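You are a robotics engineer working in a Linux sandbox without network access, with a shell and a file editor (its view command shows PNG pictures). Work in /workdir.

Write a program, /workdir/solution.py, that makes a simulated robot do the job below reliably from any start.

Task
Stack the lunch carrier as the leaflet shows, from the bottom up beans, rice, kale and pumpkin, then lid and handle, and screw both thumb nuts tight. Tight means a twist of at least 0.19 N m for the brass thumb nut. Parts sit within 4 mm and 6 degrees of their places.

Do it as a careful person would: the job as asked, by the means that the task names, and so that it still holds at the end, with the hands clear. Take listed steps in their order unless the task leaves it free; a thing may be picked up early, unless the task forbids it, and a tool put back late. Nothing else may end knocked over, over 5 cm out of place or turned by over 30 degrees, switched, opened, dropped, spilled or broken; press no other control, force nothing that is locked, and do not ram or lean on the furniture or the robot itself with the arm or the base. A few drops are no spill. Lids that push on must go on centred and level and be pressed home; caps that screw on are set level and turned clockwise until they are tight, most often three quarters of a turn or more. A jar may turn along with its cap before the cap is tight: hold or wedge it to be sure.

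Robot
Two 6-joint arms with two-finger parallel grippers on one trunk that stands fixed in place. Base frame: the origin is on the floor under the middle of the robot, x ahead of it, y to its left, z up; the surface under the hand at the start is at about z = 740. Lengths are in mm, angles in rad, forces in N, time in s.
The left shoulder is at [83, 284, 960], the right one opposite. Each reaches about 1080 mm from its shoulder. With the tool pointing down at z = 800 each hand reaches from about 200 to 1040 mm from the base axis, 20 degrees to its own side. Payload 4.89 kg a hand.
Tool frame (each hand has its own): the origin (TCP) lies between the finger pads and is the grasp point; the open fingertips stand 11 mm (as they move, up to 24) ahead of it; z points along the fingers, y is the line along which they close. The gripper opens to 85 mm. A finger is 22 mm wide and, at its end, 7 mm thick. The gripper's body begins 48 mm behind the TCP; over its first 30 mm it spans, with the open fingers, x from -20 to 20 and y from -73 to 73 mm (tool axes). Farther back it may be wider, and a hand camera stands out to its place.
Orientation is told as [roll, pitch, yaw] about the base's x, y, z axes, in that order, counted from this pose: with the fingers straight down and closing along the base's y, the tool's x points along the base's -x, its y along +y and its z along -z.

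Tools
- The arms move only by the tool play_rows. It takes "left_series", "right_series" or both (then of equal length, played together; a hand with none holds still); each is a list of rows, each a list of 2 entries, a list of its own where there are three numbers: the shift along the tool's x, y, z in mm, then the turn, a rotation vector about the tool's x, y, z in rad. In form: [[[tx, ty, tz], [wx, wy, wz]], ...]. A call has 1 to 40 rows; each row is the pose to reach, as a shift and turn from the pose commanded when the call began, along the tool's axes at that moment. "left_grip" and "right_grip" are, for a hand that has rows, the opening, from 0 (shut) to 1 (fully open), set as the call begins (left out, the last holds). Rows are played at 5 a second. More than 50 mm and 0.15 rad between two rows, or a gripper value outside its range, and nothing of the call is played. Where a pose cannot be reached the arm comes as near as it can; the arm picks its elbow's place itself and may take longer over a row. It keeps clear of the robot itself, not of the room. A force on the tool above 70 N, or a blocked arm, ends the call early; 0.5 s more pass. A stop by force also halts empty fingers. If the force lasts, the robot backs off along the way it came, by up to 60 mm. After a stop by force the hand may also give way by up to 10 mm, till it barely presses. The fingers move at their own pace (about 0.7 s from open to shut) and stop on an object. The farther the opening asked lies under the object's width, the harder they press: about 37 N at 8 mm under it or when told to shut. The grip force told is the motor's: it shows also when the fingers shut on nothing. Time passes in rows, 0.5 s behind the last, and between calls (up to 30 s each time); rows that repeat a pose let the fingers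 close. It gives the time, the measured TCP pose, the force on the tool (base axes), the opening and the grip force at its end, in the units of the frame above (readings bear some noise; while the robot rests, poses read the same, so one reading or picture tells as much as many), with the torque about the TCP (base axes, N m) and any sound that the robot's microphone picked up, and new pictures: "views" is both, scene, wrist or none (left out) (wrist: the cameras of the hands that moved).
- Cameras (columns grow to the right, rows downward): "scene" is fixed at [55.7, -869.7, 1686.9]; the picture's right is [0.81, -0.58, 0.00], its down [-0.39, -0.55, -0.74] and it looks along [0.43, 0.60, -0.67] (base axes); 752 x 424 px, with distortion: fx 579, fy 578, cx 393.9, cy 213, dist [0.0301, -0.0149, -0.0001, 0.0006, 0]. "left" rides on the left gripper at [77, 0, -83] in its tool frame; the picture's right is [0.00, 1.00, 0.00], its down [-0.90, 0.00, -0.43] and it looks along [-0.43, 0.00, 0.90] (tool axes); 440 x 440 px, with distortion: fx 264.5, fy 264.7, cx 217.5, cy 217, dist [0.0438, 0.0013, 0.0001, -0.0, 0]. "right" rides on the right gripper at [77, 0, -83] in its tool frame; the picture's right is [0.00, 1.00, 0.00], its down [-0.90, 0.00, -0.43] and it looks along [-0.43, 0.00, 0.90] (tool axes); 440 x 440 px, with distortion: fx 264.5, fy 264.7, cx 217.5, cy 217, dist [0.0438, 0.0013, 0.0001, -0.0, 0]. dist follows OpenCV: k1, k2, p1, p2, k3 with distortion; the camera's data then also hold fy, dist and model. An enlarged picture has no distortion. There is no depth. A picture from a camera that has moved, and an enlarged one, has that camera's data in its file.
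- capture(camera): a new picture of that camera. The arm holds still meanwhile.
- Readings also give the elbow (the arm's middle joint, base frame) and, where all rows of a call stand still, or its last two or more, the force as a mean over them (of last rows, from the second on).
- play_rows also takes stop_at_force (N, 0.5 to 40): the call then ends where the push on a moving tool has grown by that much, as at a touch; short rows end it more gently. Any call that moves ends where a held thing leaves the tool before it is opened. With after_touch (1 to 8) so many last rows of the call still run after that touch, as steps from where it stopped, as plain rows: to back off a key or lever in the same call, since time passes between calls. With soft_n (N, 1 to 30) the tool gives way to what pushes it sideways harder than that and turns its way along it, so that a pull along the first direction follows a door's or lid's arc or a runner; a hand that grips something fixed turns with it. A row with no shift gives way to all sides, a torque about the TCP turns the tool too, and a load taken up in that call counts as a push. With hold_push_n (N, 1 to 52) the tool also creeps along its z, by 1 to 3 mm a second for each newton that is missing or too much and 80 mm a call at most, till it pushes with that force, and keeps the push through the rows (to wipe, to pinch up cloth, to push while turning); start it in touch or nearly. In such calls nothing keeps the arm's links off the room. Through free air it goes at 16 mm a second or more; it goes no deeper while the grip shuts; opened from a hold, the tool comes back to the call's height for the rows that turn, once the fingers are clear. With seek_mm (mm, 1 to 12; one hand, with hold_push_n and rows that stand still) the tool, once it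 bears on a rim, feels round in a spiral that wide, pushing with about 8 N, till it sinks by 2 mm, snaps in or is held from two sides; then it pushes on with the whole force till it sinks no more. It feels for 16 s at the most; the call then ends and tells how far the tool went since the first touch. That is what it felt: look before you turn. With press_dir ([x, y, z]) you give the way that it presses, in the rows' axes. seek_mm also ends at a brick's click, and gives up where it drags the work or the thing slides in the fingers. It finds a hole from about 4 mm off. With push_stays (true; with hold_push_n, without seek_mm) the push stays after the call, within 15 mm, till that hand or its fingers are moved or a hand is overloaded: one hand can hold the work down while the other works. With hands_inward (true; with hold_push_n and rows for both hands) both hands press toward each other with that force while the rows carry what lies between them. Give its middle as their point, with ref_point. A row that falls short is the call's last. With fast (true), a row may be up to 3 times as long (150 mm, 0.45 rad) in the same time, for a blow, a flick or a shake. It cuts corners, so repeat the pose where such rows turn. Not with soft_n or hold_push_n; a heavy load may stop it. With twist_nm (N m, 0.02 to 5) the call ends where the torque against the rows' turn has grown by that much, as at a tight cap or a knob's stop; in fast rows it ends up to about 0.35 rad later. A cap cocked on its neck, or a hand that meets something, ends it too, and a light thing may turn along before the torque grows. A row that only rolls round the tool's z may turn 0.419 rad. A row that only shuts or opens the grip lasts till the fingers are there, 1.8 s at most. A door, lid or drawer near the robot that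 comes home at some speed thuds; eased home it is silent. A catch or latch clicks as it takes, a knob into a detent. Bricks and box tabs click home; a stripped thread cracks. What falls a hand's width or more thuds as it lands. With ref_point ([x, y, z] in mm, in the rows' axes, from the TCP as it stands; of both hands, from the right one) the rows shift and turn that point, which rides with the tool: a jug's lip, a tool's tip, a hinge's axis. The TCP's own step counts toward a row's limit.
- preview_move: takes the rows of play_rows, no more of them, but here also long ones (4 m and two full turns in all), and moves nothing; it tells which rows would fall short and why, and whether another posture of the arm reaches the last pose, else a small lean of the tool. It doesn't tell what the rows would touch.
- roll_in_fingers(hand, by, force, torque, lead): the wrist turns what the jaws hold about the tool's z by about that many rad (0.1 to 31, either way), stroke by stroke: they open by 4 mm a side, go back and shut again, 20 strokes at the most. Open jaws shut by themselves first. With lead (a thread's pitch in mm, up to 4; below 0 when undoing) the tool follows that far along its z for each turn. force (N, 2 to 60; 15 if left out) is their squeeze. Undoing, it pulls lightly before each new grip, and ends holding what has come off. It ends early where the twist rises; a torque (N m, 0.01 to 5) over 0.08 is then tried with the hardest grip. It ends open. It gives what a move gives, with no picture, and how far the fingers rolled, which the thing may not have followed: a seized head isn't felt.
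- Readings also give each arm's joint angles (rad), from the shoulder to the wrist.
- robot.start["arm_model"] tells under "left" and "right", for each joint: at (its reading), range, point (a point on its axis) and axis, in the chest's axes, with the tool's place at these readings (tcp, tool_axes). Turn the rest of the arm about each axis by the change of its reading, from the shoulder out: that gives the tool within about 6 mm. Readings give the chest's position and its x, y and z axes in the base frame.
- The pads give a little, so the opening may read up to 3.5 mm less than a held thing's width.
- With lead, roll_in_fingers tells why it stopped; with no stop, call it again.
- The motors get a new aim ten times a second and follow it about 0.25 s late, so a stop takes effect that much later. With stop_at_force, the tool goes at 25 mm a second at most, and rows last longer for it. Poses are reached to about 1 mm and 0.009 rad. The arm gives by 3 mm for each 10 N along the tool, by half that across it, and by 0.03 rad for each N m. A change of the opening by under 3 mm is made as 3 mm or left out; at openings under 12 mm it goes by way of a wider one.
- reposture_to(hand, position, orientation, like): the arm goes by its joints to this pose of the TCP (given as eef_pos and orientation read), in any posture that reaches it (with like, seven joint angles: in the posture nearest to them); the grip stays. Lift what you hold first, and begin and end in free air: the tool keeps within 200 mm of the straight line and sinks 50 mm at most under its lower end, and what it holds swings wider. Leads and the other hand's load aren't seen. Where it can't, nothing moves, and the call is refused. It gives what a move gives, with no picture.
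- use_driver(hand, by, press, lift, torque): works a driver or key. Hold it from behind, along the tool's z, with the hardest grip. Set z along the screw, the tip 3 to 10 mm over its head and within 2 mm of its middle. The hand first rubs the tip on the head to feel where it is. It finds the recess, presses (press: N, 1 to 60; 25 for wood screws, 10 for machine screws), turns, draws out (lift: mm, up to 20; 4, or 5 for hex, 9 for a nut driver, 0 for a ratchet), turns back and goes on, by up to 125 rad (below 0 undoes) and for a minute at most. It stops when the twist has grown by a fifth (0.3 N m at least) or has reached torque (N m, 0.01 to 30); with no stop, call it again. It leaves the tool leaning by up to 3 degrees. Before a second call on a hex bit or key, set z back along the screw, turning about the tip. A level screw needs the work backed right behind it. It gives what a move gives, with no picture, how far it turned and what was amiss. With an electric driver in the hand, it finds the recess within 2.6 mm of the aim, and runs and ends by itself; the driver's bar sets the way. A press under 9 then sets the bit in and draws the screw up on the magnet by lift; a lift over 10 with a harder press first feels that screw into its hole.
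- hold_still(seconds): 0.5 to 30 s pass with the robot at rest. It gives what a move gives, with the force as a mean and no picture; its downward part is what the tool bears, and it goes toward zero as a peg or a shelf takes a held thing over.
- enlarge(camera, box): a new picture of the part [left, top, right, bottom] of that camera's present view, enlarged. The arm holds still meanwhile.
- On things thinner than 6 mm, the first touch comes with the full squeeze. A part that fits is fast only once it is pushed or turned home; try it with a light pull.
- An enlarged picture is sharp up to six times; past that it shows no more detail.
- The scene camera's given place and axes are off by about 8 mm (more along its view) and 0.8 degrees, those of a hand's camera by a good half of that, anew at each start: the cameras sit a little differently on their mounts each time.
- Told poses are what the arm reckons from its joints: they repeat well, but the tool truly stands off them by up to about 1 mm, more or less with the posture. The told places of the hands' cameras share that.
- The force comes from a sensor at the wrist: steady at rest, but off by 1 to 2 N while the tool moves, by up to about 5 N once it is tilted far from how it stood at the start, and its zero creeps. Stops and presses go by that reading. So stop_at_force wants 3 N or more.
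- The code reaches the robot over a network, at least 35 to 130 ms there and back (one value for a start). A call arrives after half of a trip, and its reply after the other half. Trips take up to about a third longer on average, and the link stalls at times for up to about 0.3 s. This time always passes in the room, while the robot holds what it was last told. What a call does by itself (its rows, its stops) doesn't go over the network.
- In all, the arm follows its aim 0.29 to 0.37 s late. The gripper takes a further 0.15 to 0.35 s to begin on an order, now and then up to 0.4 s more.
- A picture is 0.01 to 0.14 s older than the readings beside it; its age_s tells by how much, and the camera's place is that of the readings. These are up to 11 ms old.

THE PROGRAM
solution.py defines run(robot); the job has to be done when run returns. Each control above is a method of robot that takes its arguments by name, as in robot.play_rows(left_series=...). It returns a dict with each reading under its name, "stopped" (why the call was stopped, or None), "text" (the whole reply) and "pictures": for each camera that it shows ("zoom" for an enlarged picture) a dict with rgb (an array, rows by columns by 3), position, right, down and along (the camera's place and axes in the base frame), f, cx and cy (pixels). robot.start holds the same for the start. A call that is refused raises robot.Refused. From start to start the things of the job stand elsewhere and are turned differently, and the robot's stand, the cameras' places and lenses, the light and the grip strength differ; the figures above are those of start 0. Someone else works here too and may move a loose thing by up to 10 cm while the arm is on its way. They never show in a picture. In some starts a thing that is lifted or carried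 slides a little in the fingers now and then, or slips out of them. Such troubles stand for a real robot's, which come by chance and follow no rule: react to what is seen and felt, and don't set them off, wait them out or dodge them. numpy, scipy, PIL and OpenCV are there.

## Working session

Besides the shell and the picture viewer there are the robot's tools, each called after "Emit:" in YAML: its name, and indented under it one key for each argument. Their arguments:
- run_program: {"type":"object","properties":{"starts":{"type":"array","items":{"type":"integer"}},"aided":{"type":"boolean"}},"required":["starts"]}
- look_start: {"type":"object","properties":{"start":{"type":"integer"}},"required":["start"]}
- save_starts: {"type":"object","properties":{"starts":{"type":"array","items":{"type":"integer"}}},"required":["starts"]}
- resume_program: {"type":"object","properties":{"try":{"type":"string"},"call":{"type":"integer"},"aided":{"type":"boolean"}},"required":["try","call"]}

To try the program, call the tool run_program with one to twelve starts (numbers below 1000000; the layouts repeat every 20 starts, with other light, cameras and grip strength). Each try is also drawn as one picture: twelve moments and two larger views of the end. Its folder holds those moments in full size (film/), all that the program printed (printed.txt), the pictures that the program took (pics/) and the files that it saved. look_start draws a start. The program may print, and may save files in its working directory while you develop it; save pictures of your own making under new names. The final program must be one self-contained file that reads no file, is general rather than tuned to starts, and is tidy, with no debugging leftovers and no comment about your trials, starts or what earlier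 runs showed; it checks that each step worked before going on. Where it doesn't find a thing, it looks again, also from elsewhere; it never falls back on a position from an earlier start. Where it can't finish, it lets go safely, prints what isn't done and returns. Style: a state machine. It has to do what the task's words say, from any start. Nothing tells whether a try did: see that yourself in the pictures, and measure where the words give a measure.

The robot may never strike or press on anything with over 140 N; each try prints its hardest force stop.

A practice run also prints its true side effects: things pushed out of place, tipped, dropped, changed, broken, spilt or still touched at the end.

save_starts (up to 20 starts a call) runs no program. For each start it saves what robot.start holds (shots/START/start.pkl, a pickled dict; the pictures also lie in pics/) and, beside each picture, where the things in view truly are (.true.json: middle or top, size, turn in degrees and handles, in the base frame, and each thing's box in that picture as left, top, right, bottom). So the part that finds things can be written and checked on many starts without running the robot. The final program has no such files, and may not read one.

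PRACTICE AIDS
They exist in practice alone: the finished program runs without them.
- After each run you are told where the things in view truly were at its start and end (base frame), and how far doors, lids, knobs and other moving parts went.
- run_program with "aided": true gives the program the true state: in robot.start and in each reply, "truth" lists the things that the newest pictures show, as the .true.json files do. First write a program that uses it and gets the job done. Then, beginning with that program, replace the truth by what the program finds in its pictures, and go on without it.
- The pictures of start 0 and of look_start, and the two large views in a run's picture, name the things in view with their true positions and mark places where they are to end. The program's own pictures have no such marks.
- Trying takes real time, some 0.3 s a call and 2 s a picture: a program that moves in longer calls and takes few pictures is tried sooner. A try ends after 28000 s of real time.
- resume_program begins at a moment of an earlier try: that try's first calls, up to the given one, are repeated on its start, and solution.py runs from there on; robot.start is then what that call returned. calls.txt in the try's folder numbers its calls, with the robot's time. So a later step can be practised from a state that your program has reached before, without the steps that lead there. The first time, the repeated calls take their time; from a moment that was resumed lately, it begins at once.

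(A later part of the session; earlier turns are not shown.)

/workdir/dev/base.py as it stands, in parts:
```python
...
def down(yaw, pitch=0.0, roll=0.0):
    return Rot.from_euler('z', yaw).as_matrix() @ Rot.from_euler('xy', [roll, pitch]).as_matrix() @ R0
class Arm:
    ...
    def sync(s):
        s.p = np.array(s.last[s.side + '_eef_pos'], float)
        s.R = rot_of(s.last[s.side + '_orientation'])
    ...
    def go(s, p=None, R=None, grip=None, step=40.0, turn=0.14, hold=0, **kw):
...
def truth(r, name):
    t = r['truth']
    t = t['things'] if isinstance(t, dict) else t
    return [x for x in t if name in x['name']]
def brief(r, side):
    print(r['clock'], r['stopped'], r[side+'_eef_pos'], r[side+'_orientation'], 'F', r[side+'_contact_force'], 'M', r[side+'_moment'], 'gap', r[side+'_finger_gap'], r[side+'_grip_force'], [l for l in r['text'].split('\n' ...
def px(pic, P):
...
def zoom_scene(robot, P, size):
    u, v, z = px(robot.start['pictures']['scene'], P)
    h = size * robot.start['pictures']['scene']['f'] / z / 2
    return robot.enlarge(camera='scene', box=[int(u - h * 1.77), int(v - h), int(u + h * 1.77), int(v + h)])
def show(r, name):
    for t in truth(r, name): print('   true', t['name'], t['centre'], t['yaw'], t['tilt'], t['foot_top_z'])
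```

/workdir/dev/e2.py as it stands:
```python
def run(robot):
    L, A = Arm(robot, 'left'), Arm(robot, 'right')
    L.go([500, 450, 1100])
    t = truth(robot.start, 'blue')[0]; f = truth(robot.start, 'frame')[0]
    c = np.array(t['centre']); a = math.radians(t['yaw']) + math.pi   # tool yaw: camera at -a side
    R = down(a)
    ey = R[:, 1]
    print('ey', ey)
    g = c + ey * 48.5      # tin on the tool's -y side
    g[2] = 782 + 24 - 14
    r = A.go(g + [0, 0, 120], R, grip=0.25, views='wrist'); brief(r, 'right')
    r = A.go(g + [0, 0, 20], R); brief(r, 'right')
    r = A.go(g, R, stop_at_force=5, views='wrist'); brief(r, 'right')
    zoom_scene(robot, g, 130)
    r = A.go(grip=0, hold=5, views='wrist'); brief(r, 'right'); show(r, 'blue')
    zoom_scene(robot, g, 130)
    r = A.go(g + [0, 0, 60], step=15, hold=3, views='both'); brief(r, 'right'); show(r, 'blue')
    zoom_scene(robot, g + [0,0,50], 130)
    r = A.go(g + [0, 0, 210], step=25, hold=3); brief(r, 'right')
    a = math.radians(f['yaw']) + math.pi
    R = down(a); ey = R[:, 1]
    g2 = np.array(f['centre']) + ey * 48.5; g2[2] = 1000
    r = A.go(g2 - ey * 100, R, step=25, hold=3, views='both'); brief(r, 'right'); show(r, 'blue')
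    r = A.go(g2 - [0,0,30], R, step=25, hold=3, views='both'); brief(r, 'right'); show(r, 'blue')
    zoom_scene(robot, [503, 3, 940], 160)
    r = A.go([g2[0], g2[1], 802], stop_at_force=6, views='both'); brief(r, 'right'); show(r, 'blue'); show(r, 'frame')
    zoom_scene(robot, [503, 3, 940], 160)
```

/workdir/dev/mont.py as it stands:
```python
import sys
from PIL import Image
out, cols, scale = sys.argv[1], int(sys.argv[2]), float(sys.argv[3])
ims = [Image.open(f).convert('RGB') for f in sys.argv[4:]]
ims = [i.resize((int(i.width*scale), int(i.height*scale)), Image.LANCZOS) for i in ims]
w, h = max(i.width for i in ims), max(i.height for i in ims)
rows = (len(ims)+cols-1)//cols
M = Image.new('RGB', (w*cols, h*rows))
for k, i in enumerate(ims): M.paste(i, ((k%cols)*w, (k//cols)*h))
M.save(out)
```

```bash
cd /workdir && python3 - <<'EOF'
s=open('dev/e2.py').read()
s=s.replace("""    r = A.go(g + [0, 0, 20], R); brief(r, 'right')
""","""    r = A.go(g + [0, 0, 50], R, views='wrist'); show(r, 'blue')
    t = truth(r, 'blue')[0]; c = np.array(t['centre']); a = math.radians(t['yaw']) + math.pi
    R = down(a); ey = R[:, 1]; g = c + ey * 48.5; g[2] = 792
    r = A.go(g + [0, 0, 50], R, views='wrist'); show(r, 'blue')
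    r = A.go(g + [0, 0, 20], R); brief(r, 'right')
""")
open('dev/e2.py','w').write(s)
EOF
cat dev/base.py dev/e2.py > solution.py
```

```text
(no output)
```

Emit:
run_program:
  starts: [1]
  aided: true

```text
start 1: the program ran to its end; ended at 29 s after 17 calls; force stops 0; side effects: none; picture: runs/004_start1/film.png
truly, at the start (base frame, mm): lunch carrier frame middle [503.0, 3.0, 834.0], turned -87.0 degrees; blue bean tin middle [714.0, -241.0, 761.0], turned -104.0 degrees; red rice tin middle [461.0, 326.0, 761.0], turned -68.0 degrees; yellow kale tin middle [516.0, -222.0, 761.0], turned 135.0 degrees; green pumpkin tin middle [619.0, 215.0, 761.0], turned -102.0 degrees; lunch carrier lid middle [726.0, 11.0, 758.0], turned -86.0 degrees; lunch carrier handle middle [683.0, -468.0, 774.0], turned -39.0 degrees; brass thumb nut middle [779.0, 236.0, 748.0], turned 124.0 degrees; brass thumb nut middle [773.0, 303.0, 748.0], turned 47.0 degrees; lunch carrier leaflet middle [914.0, -48.0, 873.0], turned -90.0 degrees
truly, at the end (base frame, mm): lunch carrier frame middle [503.0, 3.0, 834.0], turned -87.0 degrees; blue bean tin middle [709.0, -238.0, 761.0], turned -104.0 degrees; red rice tin middle [461.0, 326.0, 761.0], turned -68.0 degrees; yellow kale tin middle [516.0, -222.0, 761.0], turned 135.0 degrees; green pumpkin tin middle [619.0, 215.0, 761.0], turned -102.0 degrees; lunch carrier lid middle [726.0, 11.0, 758.0], turned -86.0 degrees; lunch carrier handle middle [683.0, -468.0, 774.0], turned -39.0 degrees; brass thumb nut middle [779.0, 236.0, 748.0], turned 124.0 degrees; brass thumb nut middle [773.0, 303.0, 748.0], turned 47.0 degrees
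ey [-0.97029573  0.2419219   0.        ]
4.7 None [667.2, -229.1, 912.1] [-0.002, -0.002, 1.326] F [-0.1, 0.5, 0.1] M [-0.07, -0.01, 0.01] gap 20.7 0.1 []
   true blue bean tin [714.0, -241.0, 761.0] -104.0 0 [740.0, 782.0]
   true blue bean tin [714.0, -241.0, 761.0] -104.0 0 [740.0, 782.0]
7.5 None [667.2, -228.6, 812.1] [-0.002, -0.002, 1.325] F [0.2, 0.2, 0.2] M [-0.02, 0.02, 0.01] gap 20.7 0.0 []
9.0 None [667.3, -228.9, 791.7] [0.0, -0.002, 1.325] F [-0.4, 0.1, 0.7] M [-0.01, -0.04, 0.02] gap 20.7 0.1 []
11.3 None [667.3, -228.9, 791.8] [0.0, -0.002, 1.325] F [-0.1, 0.5, 0.7] M [-0.1, 0.03, 0.03] gap 5.3 21.7 []
   true blue bean tin [713.0, -241.0, 761.0] -103.0 0 [740.0, 782.0]
12.7 stopped in row 5 (right hand): the held thing left the tool; the commanded pose is now the measured one [666.9, -228.8, 852.3] [-0.002, -0.002, 1.325] F [-0.5, 0.6, -0.3] M [-0.08, -0.05, 0.0] gap 0.0 19.5 ['stopped in row 5 (right hand): the held thing left the tool; the commanded pose is now the measured one']
   true blue bean tin [709.0, -238.0, 761.0] -104.0 0 [740.0, 782.0]
15.3 None [667.1, -229.1, 1002.2] [-0.002, -0.002, 1.325] F [-0.1, 0.4, 0.2] M [-0.04, -0.02, 0.01] gap 0.0 18.7 []
18.8 None [554.9, 5.8, 999.7] [0.0, 0.0, 1.622] F [0.3, 0.1, 0.3] M [0.0, 0.04, 0.01] gap 0.0 19.5 []
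   true blue bean tin [709.0, -238.0, 761.0] -104.0 0 [740.0, 782.0]
21.1 None [455.0, 0.7, 969.8] [0.0, 0.0, 1.62] F [0.5, 0.1, 0.2] M [-0.01, 0.07, 0.04] gap 0.0 18.9 []
   true blue bean tin [709.0, -238.0, 761.0] -104.0 0 [740.0, 782.0]
28.5 None [454.8, 0.2, 801.4] [0.0, 0.0, 1.622] F [-0.4, 0.4, 0.6] M [-0.08, -0.05, 0.02] gap 0.0 19.2 []
   true blue bean tin [709.0, -238.0, 761.0] -104.0 0 [740.0, 782.0]
   true lunch carrier frame [503.0, 3.0, 834.0] -87.0 0 [740.0, 929.0]
```

```bash
cd /workdir && P=runs/004_start1/pics; ls $P | grep png | tr '\n' ' '; cat runs/004_start1/calls.txt | head -12; python3 dev/mont.py v/a.png 3 0.75 $(ls $P/*_zoom.png | head -3) $(ls $P/*_right.png | sed -n 5,7p)
```

```text
000_left.png 000_right.png 000_scene.png 002_right.png 003_right.png 005_right.png 007_right.png 008_zoom.png 009_right.png 011_zoom.png 012_right.png 012_scene.png 013_zoom.png 015_right.png 015_scene.png 016_right.png 016_scene.png 017_zoom.png 018_right.png 018_scene.png 019_zoom.png 1 2.0 s play_rows
2 4.7 s play_rows
3 5.7 s play_rows
4 6.6 s play_rows
5 7.5 s play_rows
6 9.0 s play_rows
7 9.1 s enlarge
8 11.3 s play_rows
9 11.4 s enlarge
10 12.7 s play_rows
11 12.8 s enlarge
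12 15.3 s play_rows
```

View /workdir/v/a.png

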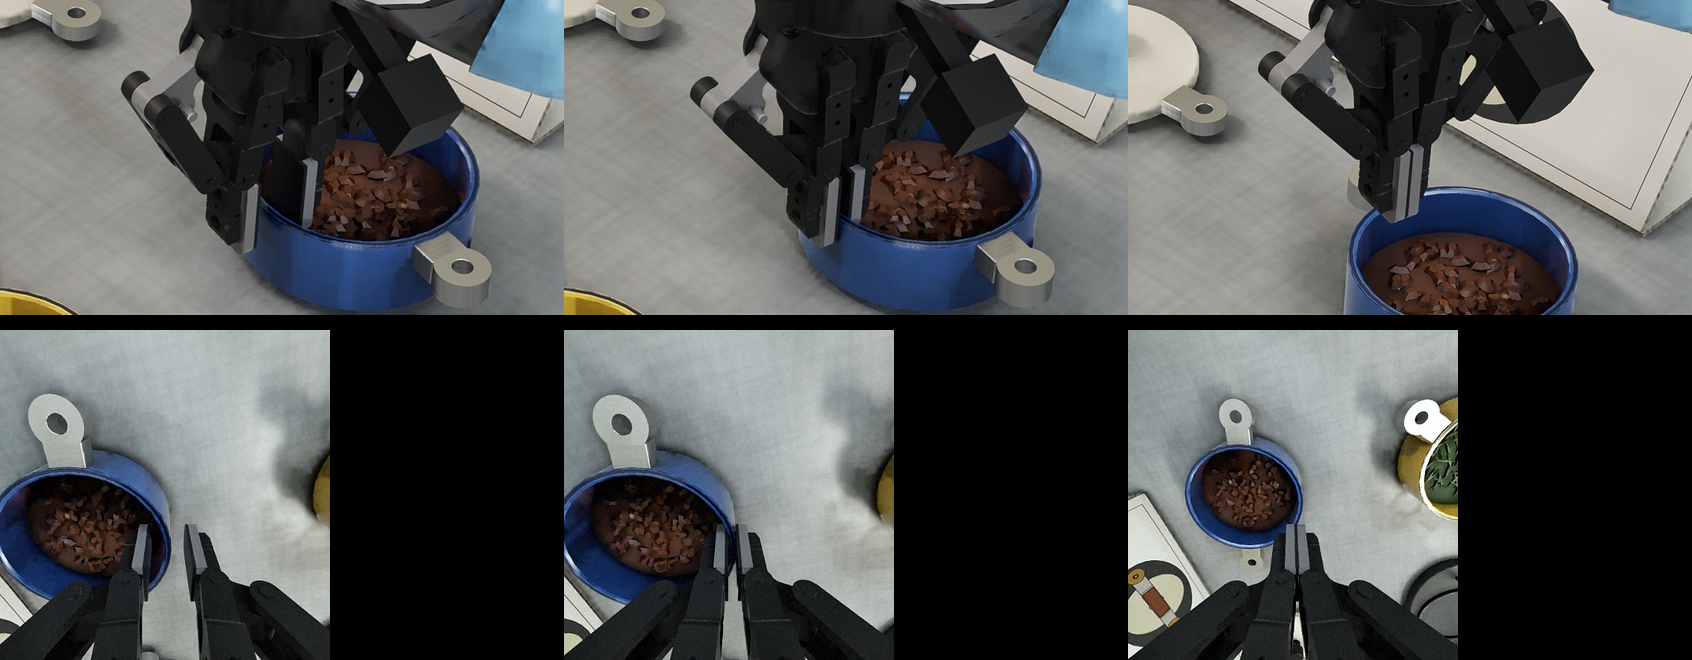

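```bash
cd /workdir && cat > dev/e3.py <<'EOF'
def run(robot):
    A = Arm(robot, 'right')
    print(robot.start['pictures'].keys())
    robot.start['pictures'].update(robot.capture(camera='scene')['pictures'])
    g = A.p.copy()
    r = A.go(g - [0, 0, 25], stop_at_force=3, views='wrist'); brief(r, 'right')
    g = A.p + [0, 0, 3]
    r = A.go(g); brief(r, 'right')
    r = A.go(grip=0, hold=8, views='wrist'); brief(r, 'right'); show(r, 'blue')
    zoom_scene(robot, g, 130)
    for dz in (3, 6, 10, 15, 25, 40):
        r = A.go(g + [0, 0, dz], step=3, hold=4, views='wrist'); brief(r, 'right'); show(r, 'blue')
    zoom_scene(robot, g + [0,0,30], 130)
    r = robot.hold_still(seconds=10); brief(r, 'right')
    r = A.go(views='wrist');show(r, 'blue')
    r = A.go(g + [0, 0, 210], step=25, hold=3, views='wrist'); brief(r, 'right');show(r, 'blue')
EOF
cat dev/base.py dev/e3.py > solution.py
```

```text
(no output)
```

Emit:
resume_program:
  try: "004_start1"
  call: 6
  aided: true

```text
start 1: the program ran to its end; ended at 40 s after 15 calls; force stops 0; side effects: none; picture: runs/005_start1/film.png
truly, at the start (base frame, mm): lunch carrier frame middle [503.0, 3.0, 834.0], turned -87.0 degrees; blue bean tin middle [714.0, -241.0, 761.0], turned -104.0 degrees; red rice tin middle [461.0, 326.0, 761.0], turned -68.0 degrees; yellow kale tin middle [516.0, -222.0, 761.0], turned 135.0 degrees; green pumpkin tin middle [619.0, 215.0, 761.0], turned -102.0 degrees; lunch carrier lid middle [726.0, 11.0, 758.0], turned -86.0 degrees; lunch carrier handle middle [683.0, -468.0, 774.0], turned -39.0 degrees; brass thumb nut middle [779.0, 236.0, 748.0], turned 124.0 degrees; brass thumb nut middle [773.0, 303.0, 748.0], turned 47.0 degrees; lunch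 carrier leaflet middle [914.0, -48.0, 873.0], turned -90.0 degrees
truly, at the end (base frame, mm): lunch carrier frame middle [503.0, 3.0, 834.0], turned -87.0 degrees; blue bean tin middle [713.0, -240.0, 761.0], turned -103.0 degrees; red rice tin middle [461.0, 326.0, 761.0], turned -68.0 degrees; yellow kale tin middle [516.0, -222.0, 761.0], turned 135.0 degrees; green pumpkin tin middle [619.0, 215.0, 761.0], turned -102.0 degrees; lunch carrier lid middle [726.0, 11.0, 758.0], turned -86.0 degrees; lunch carrier handle middle [683.0, -468.0, 774.0], turned -39.0 degrees; brass thumb nut middle [779.0, 236.0, 748.0], turned 124.0 degrees; brass thumb nut middle [773.0, 303.0, 748.0], turned 47.0 degrees; lunch carrier leaflet middle [914.0, -48.0, 873.0], turned -90.0 degrees
dict_keys(['right'])
10.5 stopped in row 1 (right hand): the force on the tool changed by as much as was asked; the commanded pose now lies on the row's line, as far along as the tool got [667.5, -228.7, 781.7] [-0.002, 0.0, 1.324] F [0.3, -0.3, 0.7] M [0.04, 0.03, 0.01] gap 20.7 0.1 ["stopped in row 1 (right hand): the force on the tool changed by as much as was asked; the commanded pose now lies on the row's line, as far along as the tool got"]
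11.4 None [667.4, -228.8, 784.7] [-0.002, -0.002, 1.324] F [0.2, 0.4, 0.3] M [-0.06, 0.02, 0.0] gap 20.7 0.0 []
14.2 None [667.4, -228.8, 784.6] [-0.002, -0.002, 1.324] F [-0.7, 0.2, 0.3] M [-0.13, 0.0, -0.01] gap 5.3 21.7 []
   true blue bean tin [714.0, -240.0, 761.0] -103.0 0 [740.0, 782.0]
16.2 None [667.2, -228.8, 787.0] [0.002, -0.002, 1.324] F [0.3, 0.2, -2.4] M [0.0, 0.13, 0.0] gap 5.3 21.8 []
   true blue bean tin [713.0, -240.0, 763.0] -103.0 0 [742.0, 784.0]
18.1 None [667.2, -228.7, 790.4] [0.002, -0.002, 1.324] F [0.0, 0.1, -2.0] M [0.02, 0.1, 0.01] gap 5.3 22.2 []
   true blue bean tin [713.0, -240.0, 766.0] -103.0 0 [745.0, 788.0]
20.0 None [666.9, -229.0, 794.2] [0.002, -0.002, 1.324] F [0.3, 0.2, -2.1] M [-0.01, 0.14, 0.0] gap 5.3 22.4 []
   true blue bean tin [713.0, -240.0, 770.0] -103.0 0 [749.0, 792.0]
21.8 None [667.1, -228.8, 799.5] [0.002, -0.002, 1.324] F [0.1, 0.6, -2.2] M [-0.06, 0.11, 0.0] gap 5.3 22.4 []
   true blue bean tin [713.0, -240.0, 775.0] -103.0 0 [754.0, 797.0]
23.1 stopped in row 5 (right hand): the held thing left the tool; the commanded pose is now the measured one [667.4, -228.7, 809.8] [-0.002, -0.002, 1.324] F [0.0, 0.3, -0.1] M [-0.04, 0.02, 0.0] gap 0.0 18.7 ['stopped in row 5 (right hand): the held thing left the tool; the commanded pose is now the measured one']
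   true blue bean tin [713.0, -240.0, 761.0] -103.0 0 [740.0, 782.0]
25.6 None [667.1, -228.7, 824.3] [-0.002, -0.002, 1.324] F [-0.1, 0.3, 0.2] M [-0.04, -0.01, 0.02] gap 0.0 19.1 []
   true blue bean tin [713.0, -240.0, 761.0] -103.0 0 [740.0, 782.0]
36.2 None [667.1, -228.7, 824.3] [-0.002, -0.002, 1.324] F [-0.1, 0.2, 0.2] M [-0.03, -0.02, 0.02] gap 0.0 19.1 []
   true blue bean tin [713.0, -240.0, 761.0] -103.0 0 [740.0, 782.0]
39.8 None [667.7, -228.6, 994.6] [-0.002, -0.002, 1.324] F [0.2, -0.2, 0.4] M [0.04, 0.03, 0.0] gap 0.0 19.4 []
   true blue bean tin [713.0, -240.0, 761.0] -103.0 0 [740.0, 782.0]
```

```bash
cd /workdir && cat > dev/e4.py <<'EOF'
def pick_tin(robot, A, name, flip=1, side=1):
    for k in range(4):
        r = robot.capture(camera='scene')
        t = truth(r, name)[0]; c = np.array(t['centre']); a = math.radians(t['yaw']) + math.pi * flip
        R = down(a); g = c + side * R[:, 1] * 48.5; g[2] = 789
        r = A.go(g + [0, 0, 50], R, grip=0.25, views='wrist')
        t = truth(r, name)[0]; c = np.array(t['centre']); a = math.radians(t['yaw']) + math.pi * flip
        R = down(a); g = c + side * R[:, 1] * 48.5; g[2] = 789
        A.go(g + [0, 0, 25], R); A.go(g, R, stop_at_force=5)
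        r = A.go(grip=0, hold=1); brief(r, A.side)
        r = A.go(g + [0, 0, 60], step=15, hold=3, views='wrist'); brief(r, A.side); show(r, name)
        if not r['stopped']: break
    return g
def run(robot):
    A = Arm(robot, 'right')
    robot.start['pictures'].update(robot.capture(camera='scene')['pictures'])
    g = pick_tin(robot, A, 'blue')
    zoom_scene(robot, g + [0,0,50], 130)
    r = A.go(g + [0, 0, 210], step=25, hold=3, views='wrist'); brief(r, 'right'); show(r, 'blue')
    f = truth(r, 'frame')[0]
    a = math.radians(f['yaw']) + math.pi
    R = down(a); ey = R[:, 1]
    g2 = np.array(f['centre']) + ey * 48.5; g2[2] = 1000
    r = A.go(g2 - ey * 100, R, step=25, hold=3, views='both'); brief(r, 'right'); show(r, 'blue')
    r = A.go(g2 - [0,0,30], R, step=25, hold=3, views='both'); brief(r, 'right'); show(r, 'blue')
    for k in range(2):
        t = truth(r, 'blue')[0]; f = truth(r, 'frame')[0]
        d = np.array(f['centre']) - t['centre']; d[2] = 0
        r = A.go(A.p + d, hold=2, views='wrist'); brief(r, 'right'); show(r, 'blue')
    zoom_scene(robot, [503, 3, 940], 160)
    r = A.go([A.p[0], A.p[1], 795], stop_at_force=6, views='both'); brief(r, 'right'); show(r, 'blue'); show(r, 'frame')
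    zoom_scene(robot, [503, 3, A.p[2]-20], 160)
EOF
cat dev/base.py dev/e4.py > solution.py; cat runs/005_start1/calls.txt | tr '\n' ';'
```

```text
1 2.0 s play_rows;2 4.7 s play_rows;3 5.7 s play_rows;4 6.6 s play_rows;5 7.5 s play_rows;6 9.0 s play_rows;7 9.1 s capture;8 10.5 s play_rows;9 11.4 s play_rows;10 14.2 s play_rows;11 14.3 s enlarge;12 16.2 s play_rows;13 18.1 s play_rows;14 20.0 s play_rows;15 21.8 s play_rows;16 23.1 s play_rows;17 25.6 s play_rows;18 25.7 s enlarge;19 36.2 s hold_still;20 37.1 s play_rows;21 39.8 s play_rows;
```

Emit:
resume_program:
  try: "005_start1"
  call: 17
  aided: true

```text
start 1: the program ran to its end; ended at 53 s after 16 calls; force stops 0; side effects: carrier bean is still touched; picture: runs/006_start1/film.png
truly, at the start (base frame, mm): lunch carrier frame middle [503.0, 3.0, 834.0], turned -87.0 degrees; blue bean tin middle [714.0, -241.0, 761.0], turned -104.0 degrees; red rice tin middle [461.0, 326.0, 761.0], turned -68.0 degrees; yellow kale tin middle [516.0, -222.0, 761.0], turned 135.0 degrees; green pumpkin tin middle [619.0, 215.0, 761.0], turned -102.0 degrees; lunch carrier lid middle [726.0, 11.0, 758.0], turned -86.0 degrees; lunch carrier handle middle [683.0, -468.0, 774.0], turned -39.0 degrees; brass thumb nut middle [779.0, 236.0, 748.0], turned 124.0 degrees; brass thumb nut middle [773.0, 303.0, 748.0], turned 47.0 degrees; lunch carrier leaflet middle [914.0, -48.0, 873.0], turned -90.0 degrees
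truly, at the end (base frame, mm): lunch carrier frame middle [503.0, 3.0, 834.0], turned -87.0 degrees; blue bean tin middle [504.0, 2.0, 773.0], turned -87.0 degrees; red rice tin middle [461.0, 326.0, 761.0], turned -68.0 degrees; yellow kale tin middle [516.0, -222.0, 761.0], turned 135.0 degrees; green pumpkin tin middle [619.0, 215.0, 761.0], turned -102.0 degrees; lunch carrier lid middle [726.0, 11.0, 758.0], turned -86.0 degrees; lunch carrier handle middle [683.0, -468.0, 774.0], turned -39.0 degrees; brass thumb nut middle [773.0, 303.0, 748.0], turned 47.0 degrees
32.2 None [662.3, -230.4, 789.4] [-0.005, 0.004, 1.363] F [-0.1, 0.1, 0.6] M [0.03, 0.02, 0.0] gap 5.3 21.8 []
34.3 None [662.3, -230.0, 849.4] [-0.003, 0.004, 1.363] F [0.1, 0.0, -1.5] M [0.01, 0.12, 0.0] gap 5.3 22.5 []
   true blue bean tin [709.0, -240.0, 821.0] -102.0 0 [800.0, 842.0]
36.9 None [661.6, -230.1, 998.8] [-0.003, 0.004, 1.363] F [-0.5, 0.2, -1.9] M [-0.01, 0.02, 0.02] gap 5.3 22.5 []
   true blue bean tin [708.0, -240.0, 970.0] -102.0 0 [949.0, 992.0]
40.4 None [553.3, 6.7, 999.8] [-0.002, 0.004, 1.623] F [0.2, 0.1, -1.5] M [-0.04, 0.11, 0.01] gap 5.3 22.5 []
   true blue bean tin [601.0, 9.0, 971.0] -87.0 0 [950.0, 992.0]
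42.6 None [454.0, 0.6, 969.3] [-0.002, 0.004, 1.623] F [0.0, 0.0, -1.7] M [0.0, 0.07, 0.02] gap 5.3 21.8 []
   true blue bean tin [501.0, 3.0, 941.0] -87.0 0 [919.0, 962.0]
43.9 None [455.5, 1.4, 969.3] [-0.002, 0.004, 1.623] F [0.4, 0.4, -1.3] M [-0.06, 0.16, 0.03] gap 5.3 22.4 []
   true blue bean tin [503.0, 4.0, 940.0] -87.0 0 [919.0, 962.0]
45.2 None [455.9, -0.2, 969.5] [-0.004, 0.004, 1.623] F [0.3, 0.4, -1.5] M [-0.04, 0.15, 0.0] gap 5.3 22.1 []
   true blue bean tin [503.0, 2.0, 941.0] -87.0 0 [920.0, 962.0]
53.0 stopped in row 5 (right hand): the force on the tool changed by as much as was asked; the commanded pose now lies on the row's line, as far along as the tool got [455.9, -0.1, 801.4] [-0.004, 0.004, 1.623] F [0.0, 0.5, -1.6] M [-0.05, 0.09, 0.02] gap 5.3 21.8 ["stopped in row 5 (right hand): the force on the tool changed by as much as was asked; the commanded pose now lies on the row's line, as far along as the tool got"]
   true blue bean tin [504.0, 2.0, 773.0] -87.0 0 [752.0, 794.0]
   true lunch carrier frame [503.0, 3.0, 834.0] -87.0 0 [740.0, 929.0]
```

```bash
cd /workdir && P=runs/006_start1/pics; python3 dev/mont.py v/a.png 3 0.75 $(ls $P/*_zoom.png | tail -3); python3 dev/mont.py v/b.png 3 1.2 $(ls $P/*_right.png | tail -5 | sed -n '1p;4p;5p'); python3 -c "
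from PIL import Image
a=Image.open('v/a.png');b=Image.open('v/b.png')
m=Image.new('RGB',(max(a.width,b.width),a.height+b.height));m.paste(a,(0,0));m.paste(b,(0,a.height));m.save('v/a.png')"
```

```text
(no output)
```

View /workdir/v/a.png

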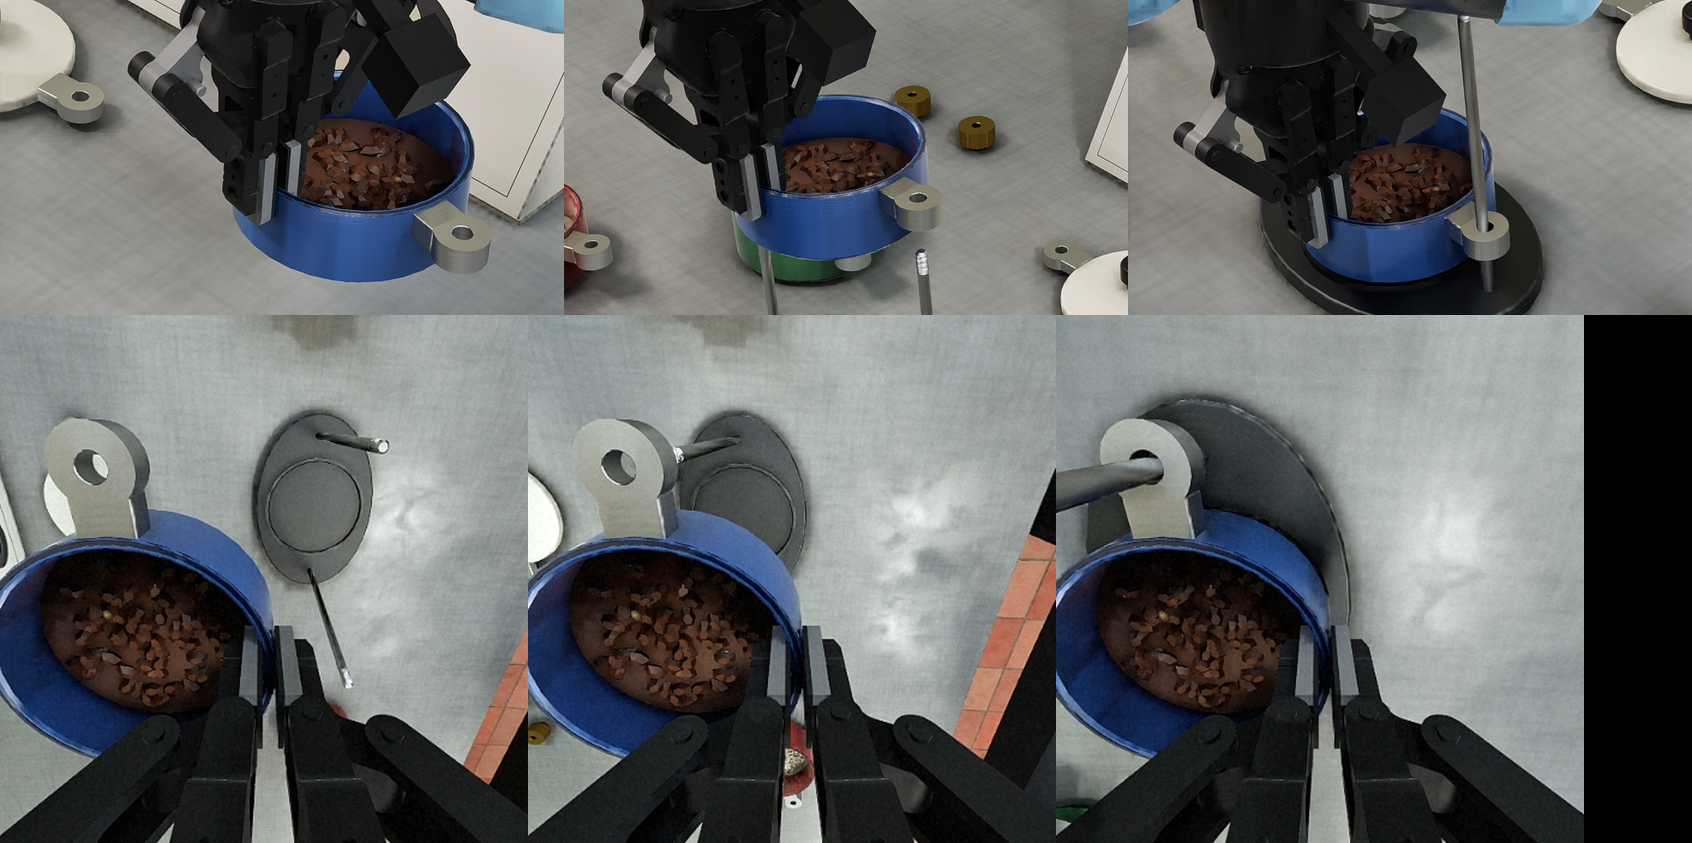

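```bash
cd /workdir
cat > dev/e5.py <<'EOF'
PARK = {'left': [380, 430, 1100], 'right': [380, -430, 1100]}
def near(a, ref=0.0, period=math.pi):
    return ref + (a - ref + period / 2) % period - period / 2
def spec(name):
    # yaw offset, side offset, tcp z, opening
    if 'lid' in name: return math.pi / 2, 0, 776 + 21 - 14, 0.55
    if 'handle' in name: return math.pi / 2, 0, 808 + 14 - 18, 1.0
    if 'nut' in name: return 0, 0, 740 + 21 + 5, 0.55
    return 0, 48.5, 788, 0.25
def tr(r, name):
    ts = truth(r, name)
    if 'nut' in name: ts = [t for t in ts if t['centre'][2] < 800] or ts
    return ts[0]
def pick(robot, A, name):
    off, so, z, op = spec(name)
    for k in range(4):
        r = robot.capture(camera='scene')
        for h in (200, 60):
            t = tr(r, name); c = np.array(t['centre']); a = near(math.radians(t['yaw']) + off) if 'nut' not in name else 0
            R = down(a); g = c + R[:, 1] * so * (1 if A.side == 'left' else -1); g[2] = z
            if k == 0 or h < 100: r = A.go(g + [0, 0, h], R, grip=op, views='wrist')
        t = tr(r, name); c = np.array(t['centre']); a = near(math.radians(t['yaw']) + off) if 'nut' not in name else 0
        R = down(a); g = c + R[:, 1] * so * (1 if A.side == 'left' else -1); g[2] = z
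        A.go(g + [0, 0, 30], R); r = A.go(g, R, stop_at_force=5); brief(r, A.side)
        r = A.go(grip=0, hold=1, views='wrist'); brief(r, A.side)
        r = A.go(g + [0, 0, 60], step=15, hold=3, views='wrist'); brief(r, A.side); show(r, name)
        if not r['stopped']: break
    zoom_scene(robot, g + [0, 0, 40], 100)
    r = A.go([g[0], g[1], 1040], step=25, views='wrist'); brief(r, A.side)
    return r
def place(robot, A, name, r):
    off, so, z, op = spec(name)
    f = truth(robot.capture(camera='scene'), 'frame')[0]
    a = near(math.radians(f['yaw']) + off); R = down(a)
    g = np.array(f['centre']) + R[:, 1] * so * (1 if A.side == 'left' else -1); g[2] = 1040
    r = A.go(g, R, step=30)
    ear_low = 24 if so else 0
    z1 = z - 740 - ear_low + 929 + 8
    r = A.go([g[0], g[1], z1], views='wrist')
    for k in range(3):
        t = tr(r, name); f = truth(r, 'frame')[0]
        d = np.array(f['centre']) - t['centre']; d[2] = 0
        dy = near(math.radians(f['yaw'] - t['yaw']))
        if not d.any() and abs(dy) < 0.01: break
        Q = Rot.from_euler('z', dy).as_matrix(); c = np.array([t['centre'][0], t['centre'][1], A.p[2]])
        r = A.go(c + Q @ (A.p - c) + d * 0.8, Q @ A.R, hold=2, views='wrist')
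    show(r, name); show(r, 'frame')
    r = A.go([A.p[0], A.p[1], 790], stop_at_force=6, views='both'); brief(r, A.side); show(r, name); show(r, 'frame')
    r = A.go(grip=op * 0.8 if 'handle' not in name else 1, hold=3)
    r = A.go([A.p[0], A.p[1], 1050], views='wrist'); show(r, name); show(r, 'frame')
def run(robot):
    L, Rr = Arm(robot, 'left'), Arm(robot, 'right')
    L.go(PARK['left']); Rr.go(PARK['right'])
    for name, A in (('blue', Rr), ('red', L), ('yellow', Rr), ('green', L), ('lid', Rr), ('handle', Rr)):
        print('---', name)
        r = pick(robot, A, name)
        place(robot, A, name, r)
        A.go(PARK[A.side], down(0))
        f = truth(robot.capture(camera='scene'), 'frame')[0]
        zoom_scene(robot, [f['centre'][0], f['centre'][1], 860], 260)
    zoom_scene(robot, [f['centre'][0], f['centre'][1], 930], 110)
    pick(robot, L, 'nut')
EOF
sed -i "s/\[l for l in r\['text'\].split('\\\\n') if not l.startswith(('left','right','chest','clock'))\]/[l for l in r['text'].split('\\\\n') if not l.startswith(('left','right','chest','clock','stopped in'))]/; s/print(r\['clock'\], r\['stopped'\]/print(r['clock'], (r['stopped'] or '')[:70]/" dev/base.py; cat dev/base.py dev/e5.py > solution.py
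```

```text
(no output)
```

Emit:
run_program:
  starts: [5]
  aided: true

```text
start 5: the program ran to its end; ended at 213 s after 137 calls; force stops 0; side effects: carrier nut0 is still touched; picture: runs/007_start5/film.png
truly, at the start (base frame, mm): lunch carrier frame middle [612.0, -63.0, 834.0], turned 7.0 degrees; blue bean tin middle [797.0, -357.0, 761.0], turned 115.0 degrees; red rice tin middle [567.0, 120.0, 761.0], turned 170.0 degrees; yellow kale tin middle [516.0, -224.0, 761.0], turned -13.0 degrees; green pumpkin tin middle [811.0, 152.0, 761.0], turned -71.0 degrees; lunch carrier lid middle [812.0, -143.0, 758.0], turned -108.0 degrees; lunch carrier handle middle [742.0, -561.0, 774.0], turned -144.0 degrees; brass thumb nut middle [729.0, 340.0, 748.0], turned -26.0 degrees; brass thumb nut middle [863.0, 277.0, 748.0], turned -142.0 degrees; lunch carrier leaflet middle [1028.0, -105.0, 873.0], turned -85.0 degrees
truly, at the end (base frame, mm): lunch carrier frame middle [612.0, -63.0, 834.0], turned 7.0 degrees; blue bean tin middle [612.0, -64.0, 773.0], turned -173.0 degrees; red rice tin middle [612.0, -63.0, 809.0], turned -173.0 degrees; yellow kale tin middle [612.0, -63.0, 845.0], turned 7.0 degrees; green pumpkin tin middle [612.0, -63.0, 881.0], turned 7.0 degrees; lunch carrier lid middle [612.0, -63.0, 914.0], turned -173.0 degrees; lunch carrier handle middle [611.0, -63.0, 944.0], turned -173.0 degrees; brass thumb nut middle [728.0, 340.0, 1013.0], turned -25.0 degrees; brass thumb nut middle [863.0, 277.0, 748.0], turned -142.0 degrees
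1 38.5 []
   true lunch carrier lid [612.0, -63.0, 914.0] -173.0 0 [896.0, 932.0]
   true lunch carrier frame [612.0, -63.0, 834.0] 7.0 0 [740.0, 929.0]
   true lunch carrier lid [612.0, -63.0, 914.0] -173.0 0 [896.0, 932.0]
   true lunch carrier frame [612.0, -63.0, 834.0] 7.0 0 [740.0, 929.0]
--- handle
165.9  [738.6, -561.8, 804.8] [-0.007, -0.005, -0.947] F [-0.3, 0.3, 1.9] M [-0.04, -0.04, 0.01] gap 85.1 0.0 []
168.2  [738.7, -561.7, 805.3] [-0.005, -0.005, -0.948] F [-0.4, 0.4, 1.2] M [-0.05, -0.06, 0.01] gap 69.9 38.5 []
169.7 stopped in row 5 (right hand): the held thing left the tool; the comma [738.3, -561.7, 862.9] [-0.005, -0.004, -0.948] F [-0.7, -0.4, 1.0] M [0.07, -0.1, -0.01] gap 45.5 2.4 []
   true lunch carrier handle [745.0, -558.0, 774.0] -144.0 0 [740.0, 809.0]
174.0  [745.3, -558.0, 804.5] [-0.002, 0.0, -0.942] F [-0.3, -0.5, 1.9] M [0.07, -0.03, 0.01] gap 85.1 0.1 []
176.2  [745.3, -558.0, 804.7] [-0.002, 0.0, -0.942] F [-0.3, -0.3, 3.2] M [-0.02, 0.02, 0.02] gap 69.9 38.3 []
178.5  [744.9, -557.7, 864.1] [-0.002, 0.0, -0.942] F [0.0, -0.2, 0.9] M [0.04, 0.01, -0.01] gap 69.9 38.9 []
   true lunch carrier handle [745.0, -558.0, 834.0] -144.0 0 [799.0, 868.0]
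180.8  [744.8, -558.0, 1040.4] [-0.002, 0.0, -0.942] F [-0.3, 0.0, -0.4] M [0.0, -0.04, 0.0] gap 69.9 37.9 []
   true lunch carrier handle [611.0, -63.0, 970.0] -173.0 0 [936.0, 1005.0]
   true lunch carrier frame [612.0, -63.0, 834.0] 7.0 0 [740.0, 929.0]
191.9 stopped in row 2 (right hand): the force on the tool changed by as muc [611.1, -63.1, 974.4] [-0.002, 0.0, -1.462] F [0.4, -0.5, 1.4] M [0.05, 0.01, 0.02] gap 69.9 38.7 []
   true lunch carrier handle [611.0, -63.0, 944.0] -173.0 0 [910.0, 979.0]
   true lunch carrier frame [612.0, -63.0, 834.0] 7.0 0 [740.0, 929.0]
   true lunch carrier handle [611.0, -63.0, 944.0] -173.0 0 [910.0, 978.0]
   true lunch carrier frame [612.0, -63.0, 834.0] 7.0 0 [740.0, 929.0]
206.6  [726.3, 340.5, 765.0] [0.002, -0.002, 0.005] F [0.3, -0.9, -0.1] M [0.13, 0.04, 0.01] gap 46.6 0.2 []
208.0  [726.4, 340.5, 764.6] [0.002, -0.002, 0.005] F [-0.1, -0.5, -0.1] M [0.08, -0.02, 0.01] gap 25.9 38.8 []
210.1  [725.8, 340.3, 824.5] [0.0, 0.0, 0.005] F [-0.1, -0.2, -0.7] M [0.04, -0.01, 0.0] gap 25.9 38.6 []
   true brass thumb nut [728.0, 340.0, 799.0] -25.0 1 [790.0, 807.0]
   true brass thumb nut [863.0, 277.0, 748.0] -142.0 0 [740.0, 757.0]
212.6  [725.7, 340.4, 1038.5] [0.0, 0.0, 0.005] F [-0.6, -0.7, -1.2] M [0.13, -0.09, 0.0] gap 25.9 39.0 []
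```

```bash
cd /workdir && grep -v "true" runs/007_start5/printed.txt | cut -c1-210 | sed 's/stopped in row . (.* hand)://' | head -34; P=runs/007_start5/pics; ls $P/*zoom.png | tr '\n' ' '; python3 dev/mont.py v/a.png 3 0.75 $(ls $P/*_zoom.png | tail -6)
```

```text
--- blue
11.9  [753.3, -377.5, 788.2] [-0.002, 0.002, -1.135] F [0.2, -0.4, 1.2] M [0.06, 0.03, 0.01] gap 21.1 0.1 []
13.5  [753.3, -377.5, 788.3] [-0.002, 0.002, -1.135] F [-1.0, -0.4, 1.9] M [0.07, -0.03, 0.03] gap 5.2 36.6 []
15.6  [753.1, -377.2, 847.9] [-0.004, 0.002, -1.135] F [0.2, -0.6, -2.0] M [0.06, 0.12, 0.0] gap 5.2 36.5 []
17.9  [752.9, -377.3, 1039.9] [-0.004, 0.002, -1.135] F [0.0, -0.5, -2.3] M [0.05, 0.09, 0.0] gap 5.2 36.8 []
33.0  the force on the tool changed by as muc [618.8, -110.5, 800.4] [-0.003, 0.0, 0.14] F [-0.1, -0.5, -1.2] M [0.02, -0.01, 0.01] gap 5.2 36.8 []
--- red
48.4  [575.6, 167.1, 788.5] [0.0, -0.002, -0.176] F [-0.5, -0.6, 0.4] M [0.1, -0.08, 0.01] gap 21.5 0.1 []
49.9  [575.5, 167.1, 788.5] [0.0, -0.002, -0.176] F [-1.0, -0.3, 0.3] M [0.07, -0.11, -0.02] gap 5.2 36.3 []
52.2  [575.2, 167.2, 848.5] [0.003, -0.002, -0.176] F [-0.5, -0.4, -2.6] M [0.14, -0.1, 0.0] gap 5.2 36.2 []
54.5  [575.4, 167.0, 1040.3] [0.003, 0.0, -0.176] F [-0.3, -0.8, -2.3] M [0.22, -0.06, -0.01] gap 5.2 37.6 []
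63.7  the force on the tool changed by as much [606.0, -15.6, 836.4] [-0.002, -0.003, 0.117] F [-0.7, -0.9, -1.3] M [0.22, -0.1, 0.02] gap 5.2 36.8 []
--- yellow
77.6  [504.0, -270.0, 787.0] [-0.002, 0.002, -0.223] F [-0.4, -0.5, 1.2] M [0.08, -0.05, 0.01] gap 20.7 0.1 []
79.3  [505.1, -270.5, 787.1] [-0.002, 0.002, -0.223] F [-0.4, 0.0, 1.1] M [-0.05, -0.16, -0.01] gap 5.2 36.9 []
81.4  [504.5, -270.8, 847.3] [0.002, 0.0, -0.223] F [0.1, -0.3, -1.0] M [-0.03, 0.04, 0.0] gap 5.2 37.3 []
83.7  [504.6, -271.5, 1039.5] [0.002, 0.0, -0.223] F [-0.1, -0.3, -1.0] M [-0.06, 0.01, -0.01] gap 5.2 36.1 []
95.4  the force on the tool changed by as muc [616.3, -110.4, 870.9] [0.002, 0.0, 0.105] F [-0.2, 0.1, -0.3] M [-0.09, -0.04, 0.02] gap 5.2 36.7 []
--- green
110.2  [856.7, 170.4, 788.4] [-0.003, -0.003, -1.23] F [-0.5, -0.4, -0.3] M [0.06, -0.07, 0.01] gap 20.7 0.1 []
111.9  [856.7, 170.4, 788.3] [-0.002, -0.003, -1.23] F [-0.4, 0.0, -0.5] M [0.11, -0.1, 0.01] gap 4.8 36.7 []
114.0  [857.5, 169.8, 848.5] [-0.002, -0.003, -1.23] F [-0.4, -0.6, -2.2] M [0.11, -0.16, -0.01] gap 4.8 36.5 []
116.3  [857.4, 170.4, 1040.2] [-0.002, -0.003, -1.23] F [-0.4, -0.6, -2.4] M [0.12, -0.16, 0.0] gap 4.8 36.9 []
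124.7  the force on the tool changed by as much [602.0, -16.2, 909.1] [0.002, 0.004, 0.211] F [-0.4, -0.2, -1.0] M [0.06, -0.11, 0.0] gap 4.8 36.5 []
--- lid
139.3  [812.2, -142.1, 783.0] [-0.002, -0.003, -0.316] F [0.1, 0.0, 1.3] M [0.02, 0.02, 0.02] gap 46.6 0.0 []
140.9  [812.2, -142.0, 783.1] [-0.002, -0.003, -0.316] F [-0.3, 0.3, 1.5] M [-0.01, -0.04, 0.01] gap 24.1 38.5 []
143.0  [812.4, -142.1, 842.8] [-0.002, -0.003, -0.316] F [-1.1, 0.2, -0.8] M [-0.02, -0.15, 0.0] gap 24.1 38.9 []
145.3  [812.3, -142.0, 1039.7] [-0.002, -0.003, -0.316] F [0.0, -0.7, 0.0] M [0.11, 0.0, 0.0] gap 24.1 39.2 []
152.9  the force on the tool changed by as muc [611.7, -63.9, 939.0] [0.002, 0.002, -1.443] F [-0.8, -0.5, 1.5] M [0.07, -0.09, 0.02] gap 24.1 38.5 []
--- handle
165.9  [738.6, -561.8, 804.8] [-0.007, -0.005, -0.947] F [-0.3, 0.3, 1.9] M [-0.04, -0.04, 0.01] gap 85.1 0.0 []
168.2  [738.7, -561.7, 805.3] [-0.005, -0.005, -0.948] F [-0.4, 0.4, 1.2] M [-0.05, -0.06, 0.01] gap 69.9 38.5 []
169.7  the held thing left the tool; the comma [738.3, -561.7, 862.9] [-0.005, -0.004, -0.948] F [-0.7, -0.4, 1.0] M [0.07, -0.1, -0.01] gap 45.5 2.4 []
runs/007_start5/pics/012_zoom.png runs/007_start5/pics/027_zoom.png runs/007_start5/pics/037_zoom.png runs/007_start5/pics/048_zoom.png runs/007_start5/pics/057_zoom.png runs/007_start5/pics/073_zoom.png runs/007_start5/pics/082_zoom.png runs/007_start5/pics/095_zoom.png runs/007_start5/pics/104_zoom.png runs/007_start5/pics/115_zoom.png runs/007_start5/pics/130_zoom.png runs/007_start5/pics/144_zoom.png runs/007_start5/pics/145_zoom.png runs/007_start5/pics/154_zoom.png 
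```

View /workdir/v/a.png

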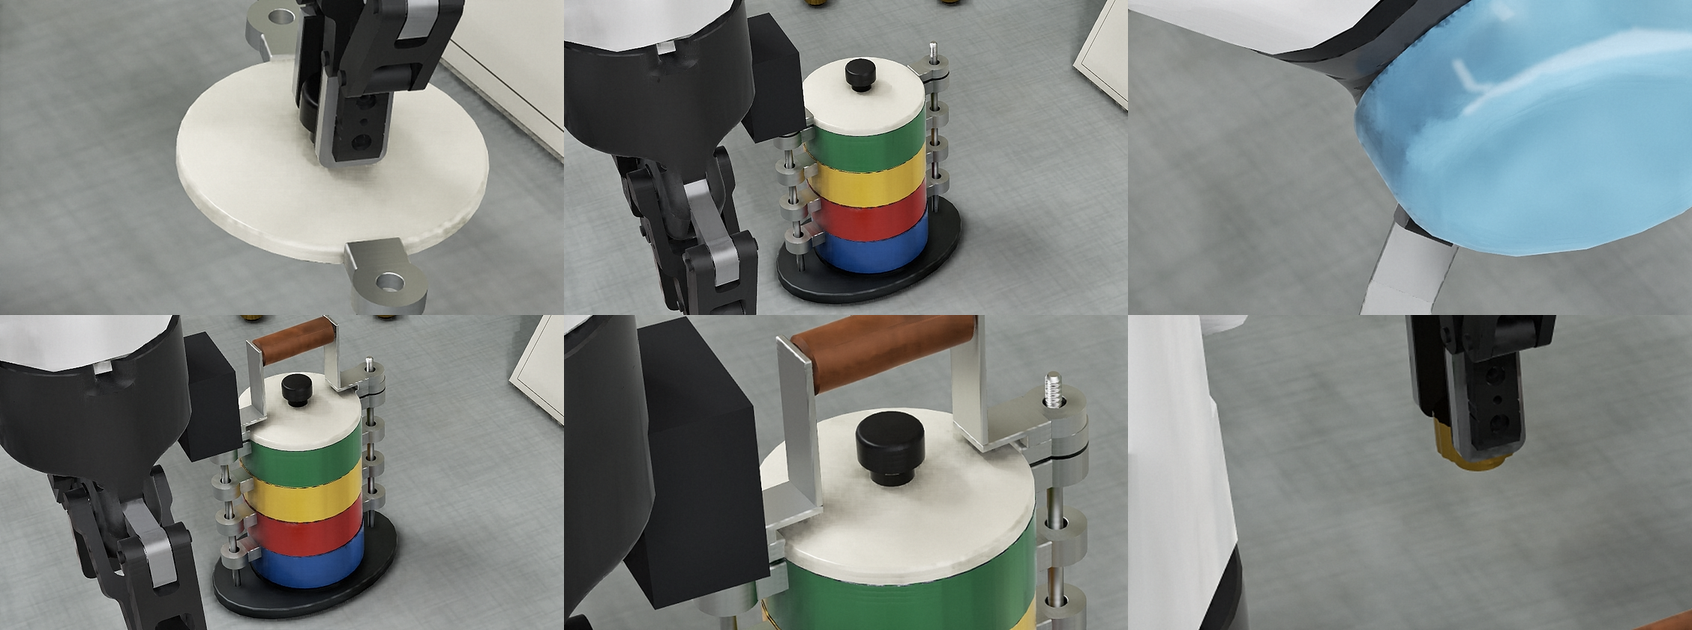

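```bash
cd /workdir
cat > dev/e6.py <<'EOF'
def run(robot):
    A = Arm(robot, 'left')
    r = robot.capture(camera='scene'); robot.start['pictures'].update(r['pictures'])
    rod = np.array([680.5, -54.6, 929]); a = math.radians(7)
    A.go([A.p[0], A.p[1], 1060])
    R = down(a)
    r = A.go([rod[0] - 2, rod[1], 1060], R)
    r = A.go([rod[0] - 2, rod[1], 965], views='wrist')
    for k in range(2):
        t = [t for t in truth(r, 'nut') if t['centre'][2] > 800][0]
        d = rod - t['centre']; d[2] = 0
        r = A.go(A.p + d * 0.8, hold=2, views='wrist'); show(r, 'nut')
    r = A.go(A.p - [0, 0, 30], step=3, stop_at_force=4, views='wrist'); brief(r, 'left'); show(r, 'nut')
    zoom_scene(robot, rod, 60)
    r = A.go(hold=3, hold_push_n=8, views='wrist'); brief(r, 'left'); show(r, 'nut'); A.sync()
    zoom_scene(robot, rod, 60)
    for k in range(8):
        r = A.go(None, down(a - 0.9), turn=0.3, hold_push_n=6, twist_nm=0.25, views='wrist'); brief(r, 'left'); show(r, 'nut'); A.sync()
        if r['stopped']: break
        r = A.go(grip=0.42, hold=2)
        r = A.go(None, down(a + 0.9), turn=0.14, views='wrist'); brief(r, 'left'); show(r, 'nut')
        r = A.go(grip=0, hold=2)
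    zoom_scene(robot, rod, 60)
EOF
cat dev/base.py dev/e6.py > solution.py
```

```text
(no output)
```

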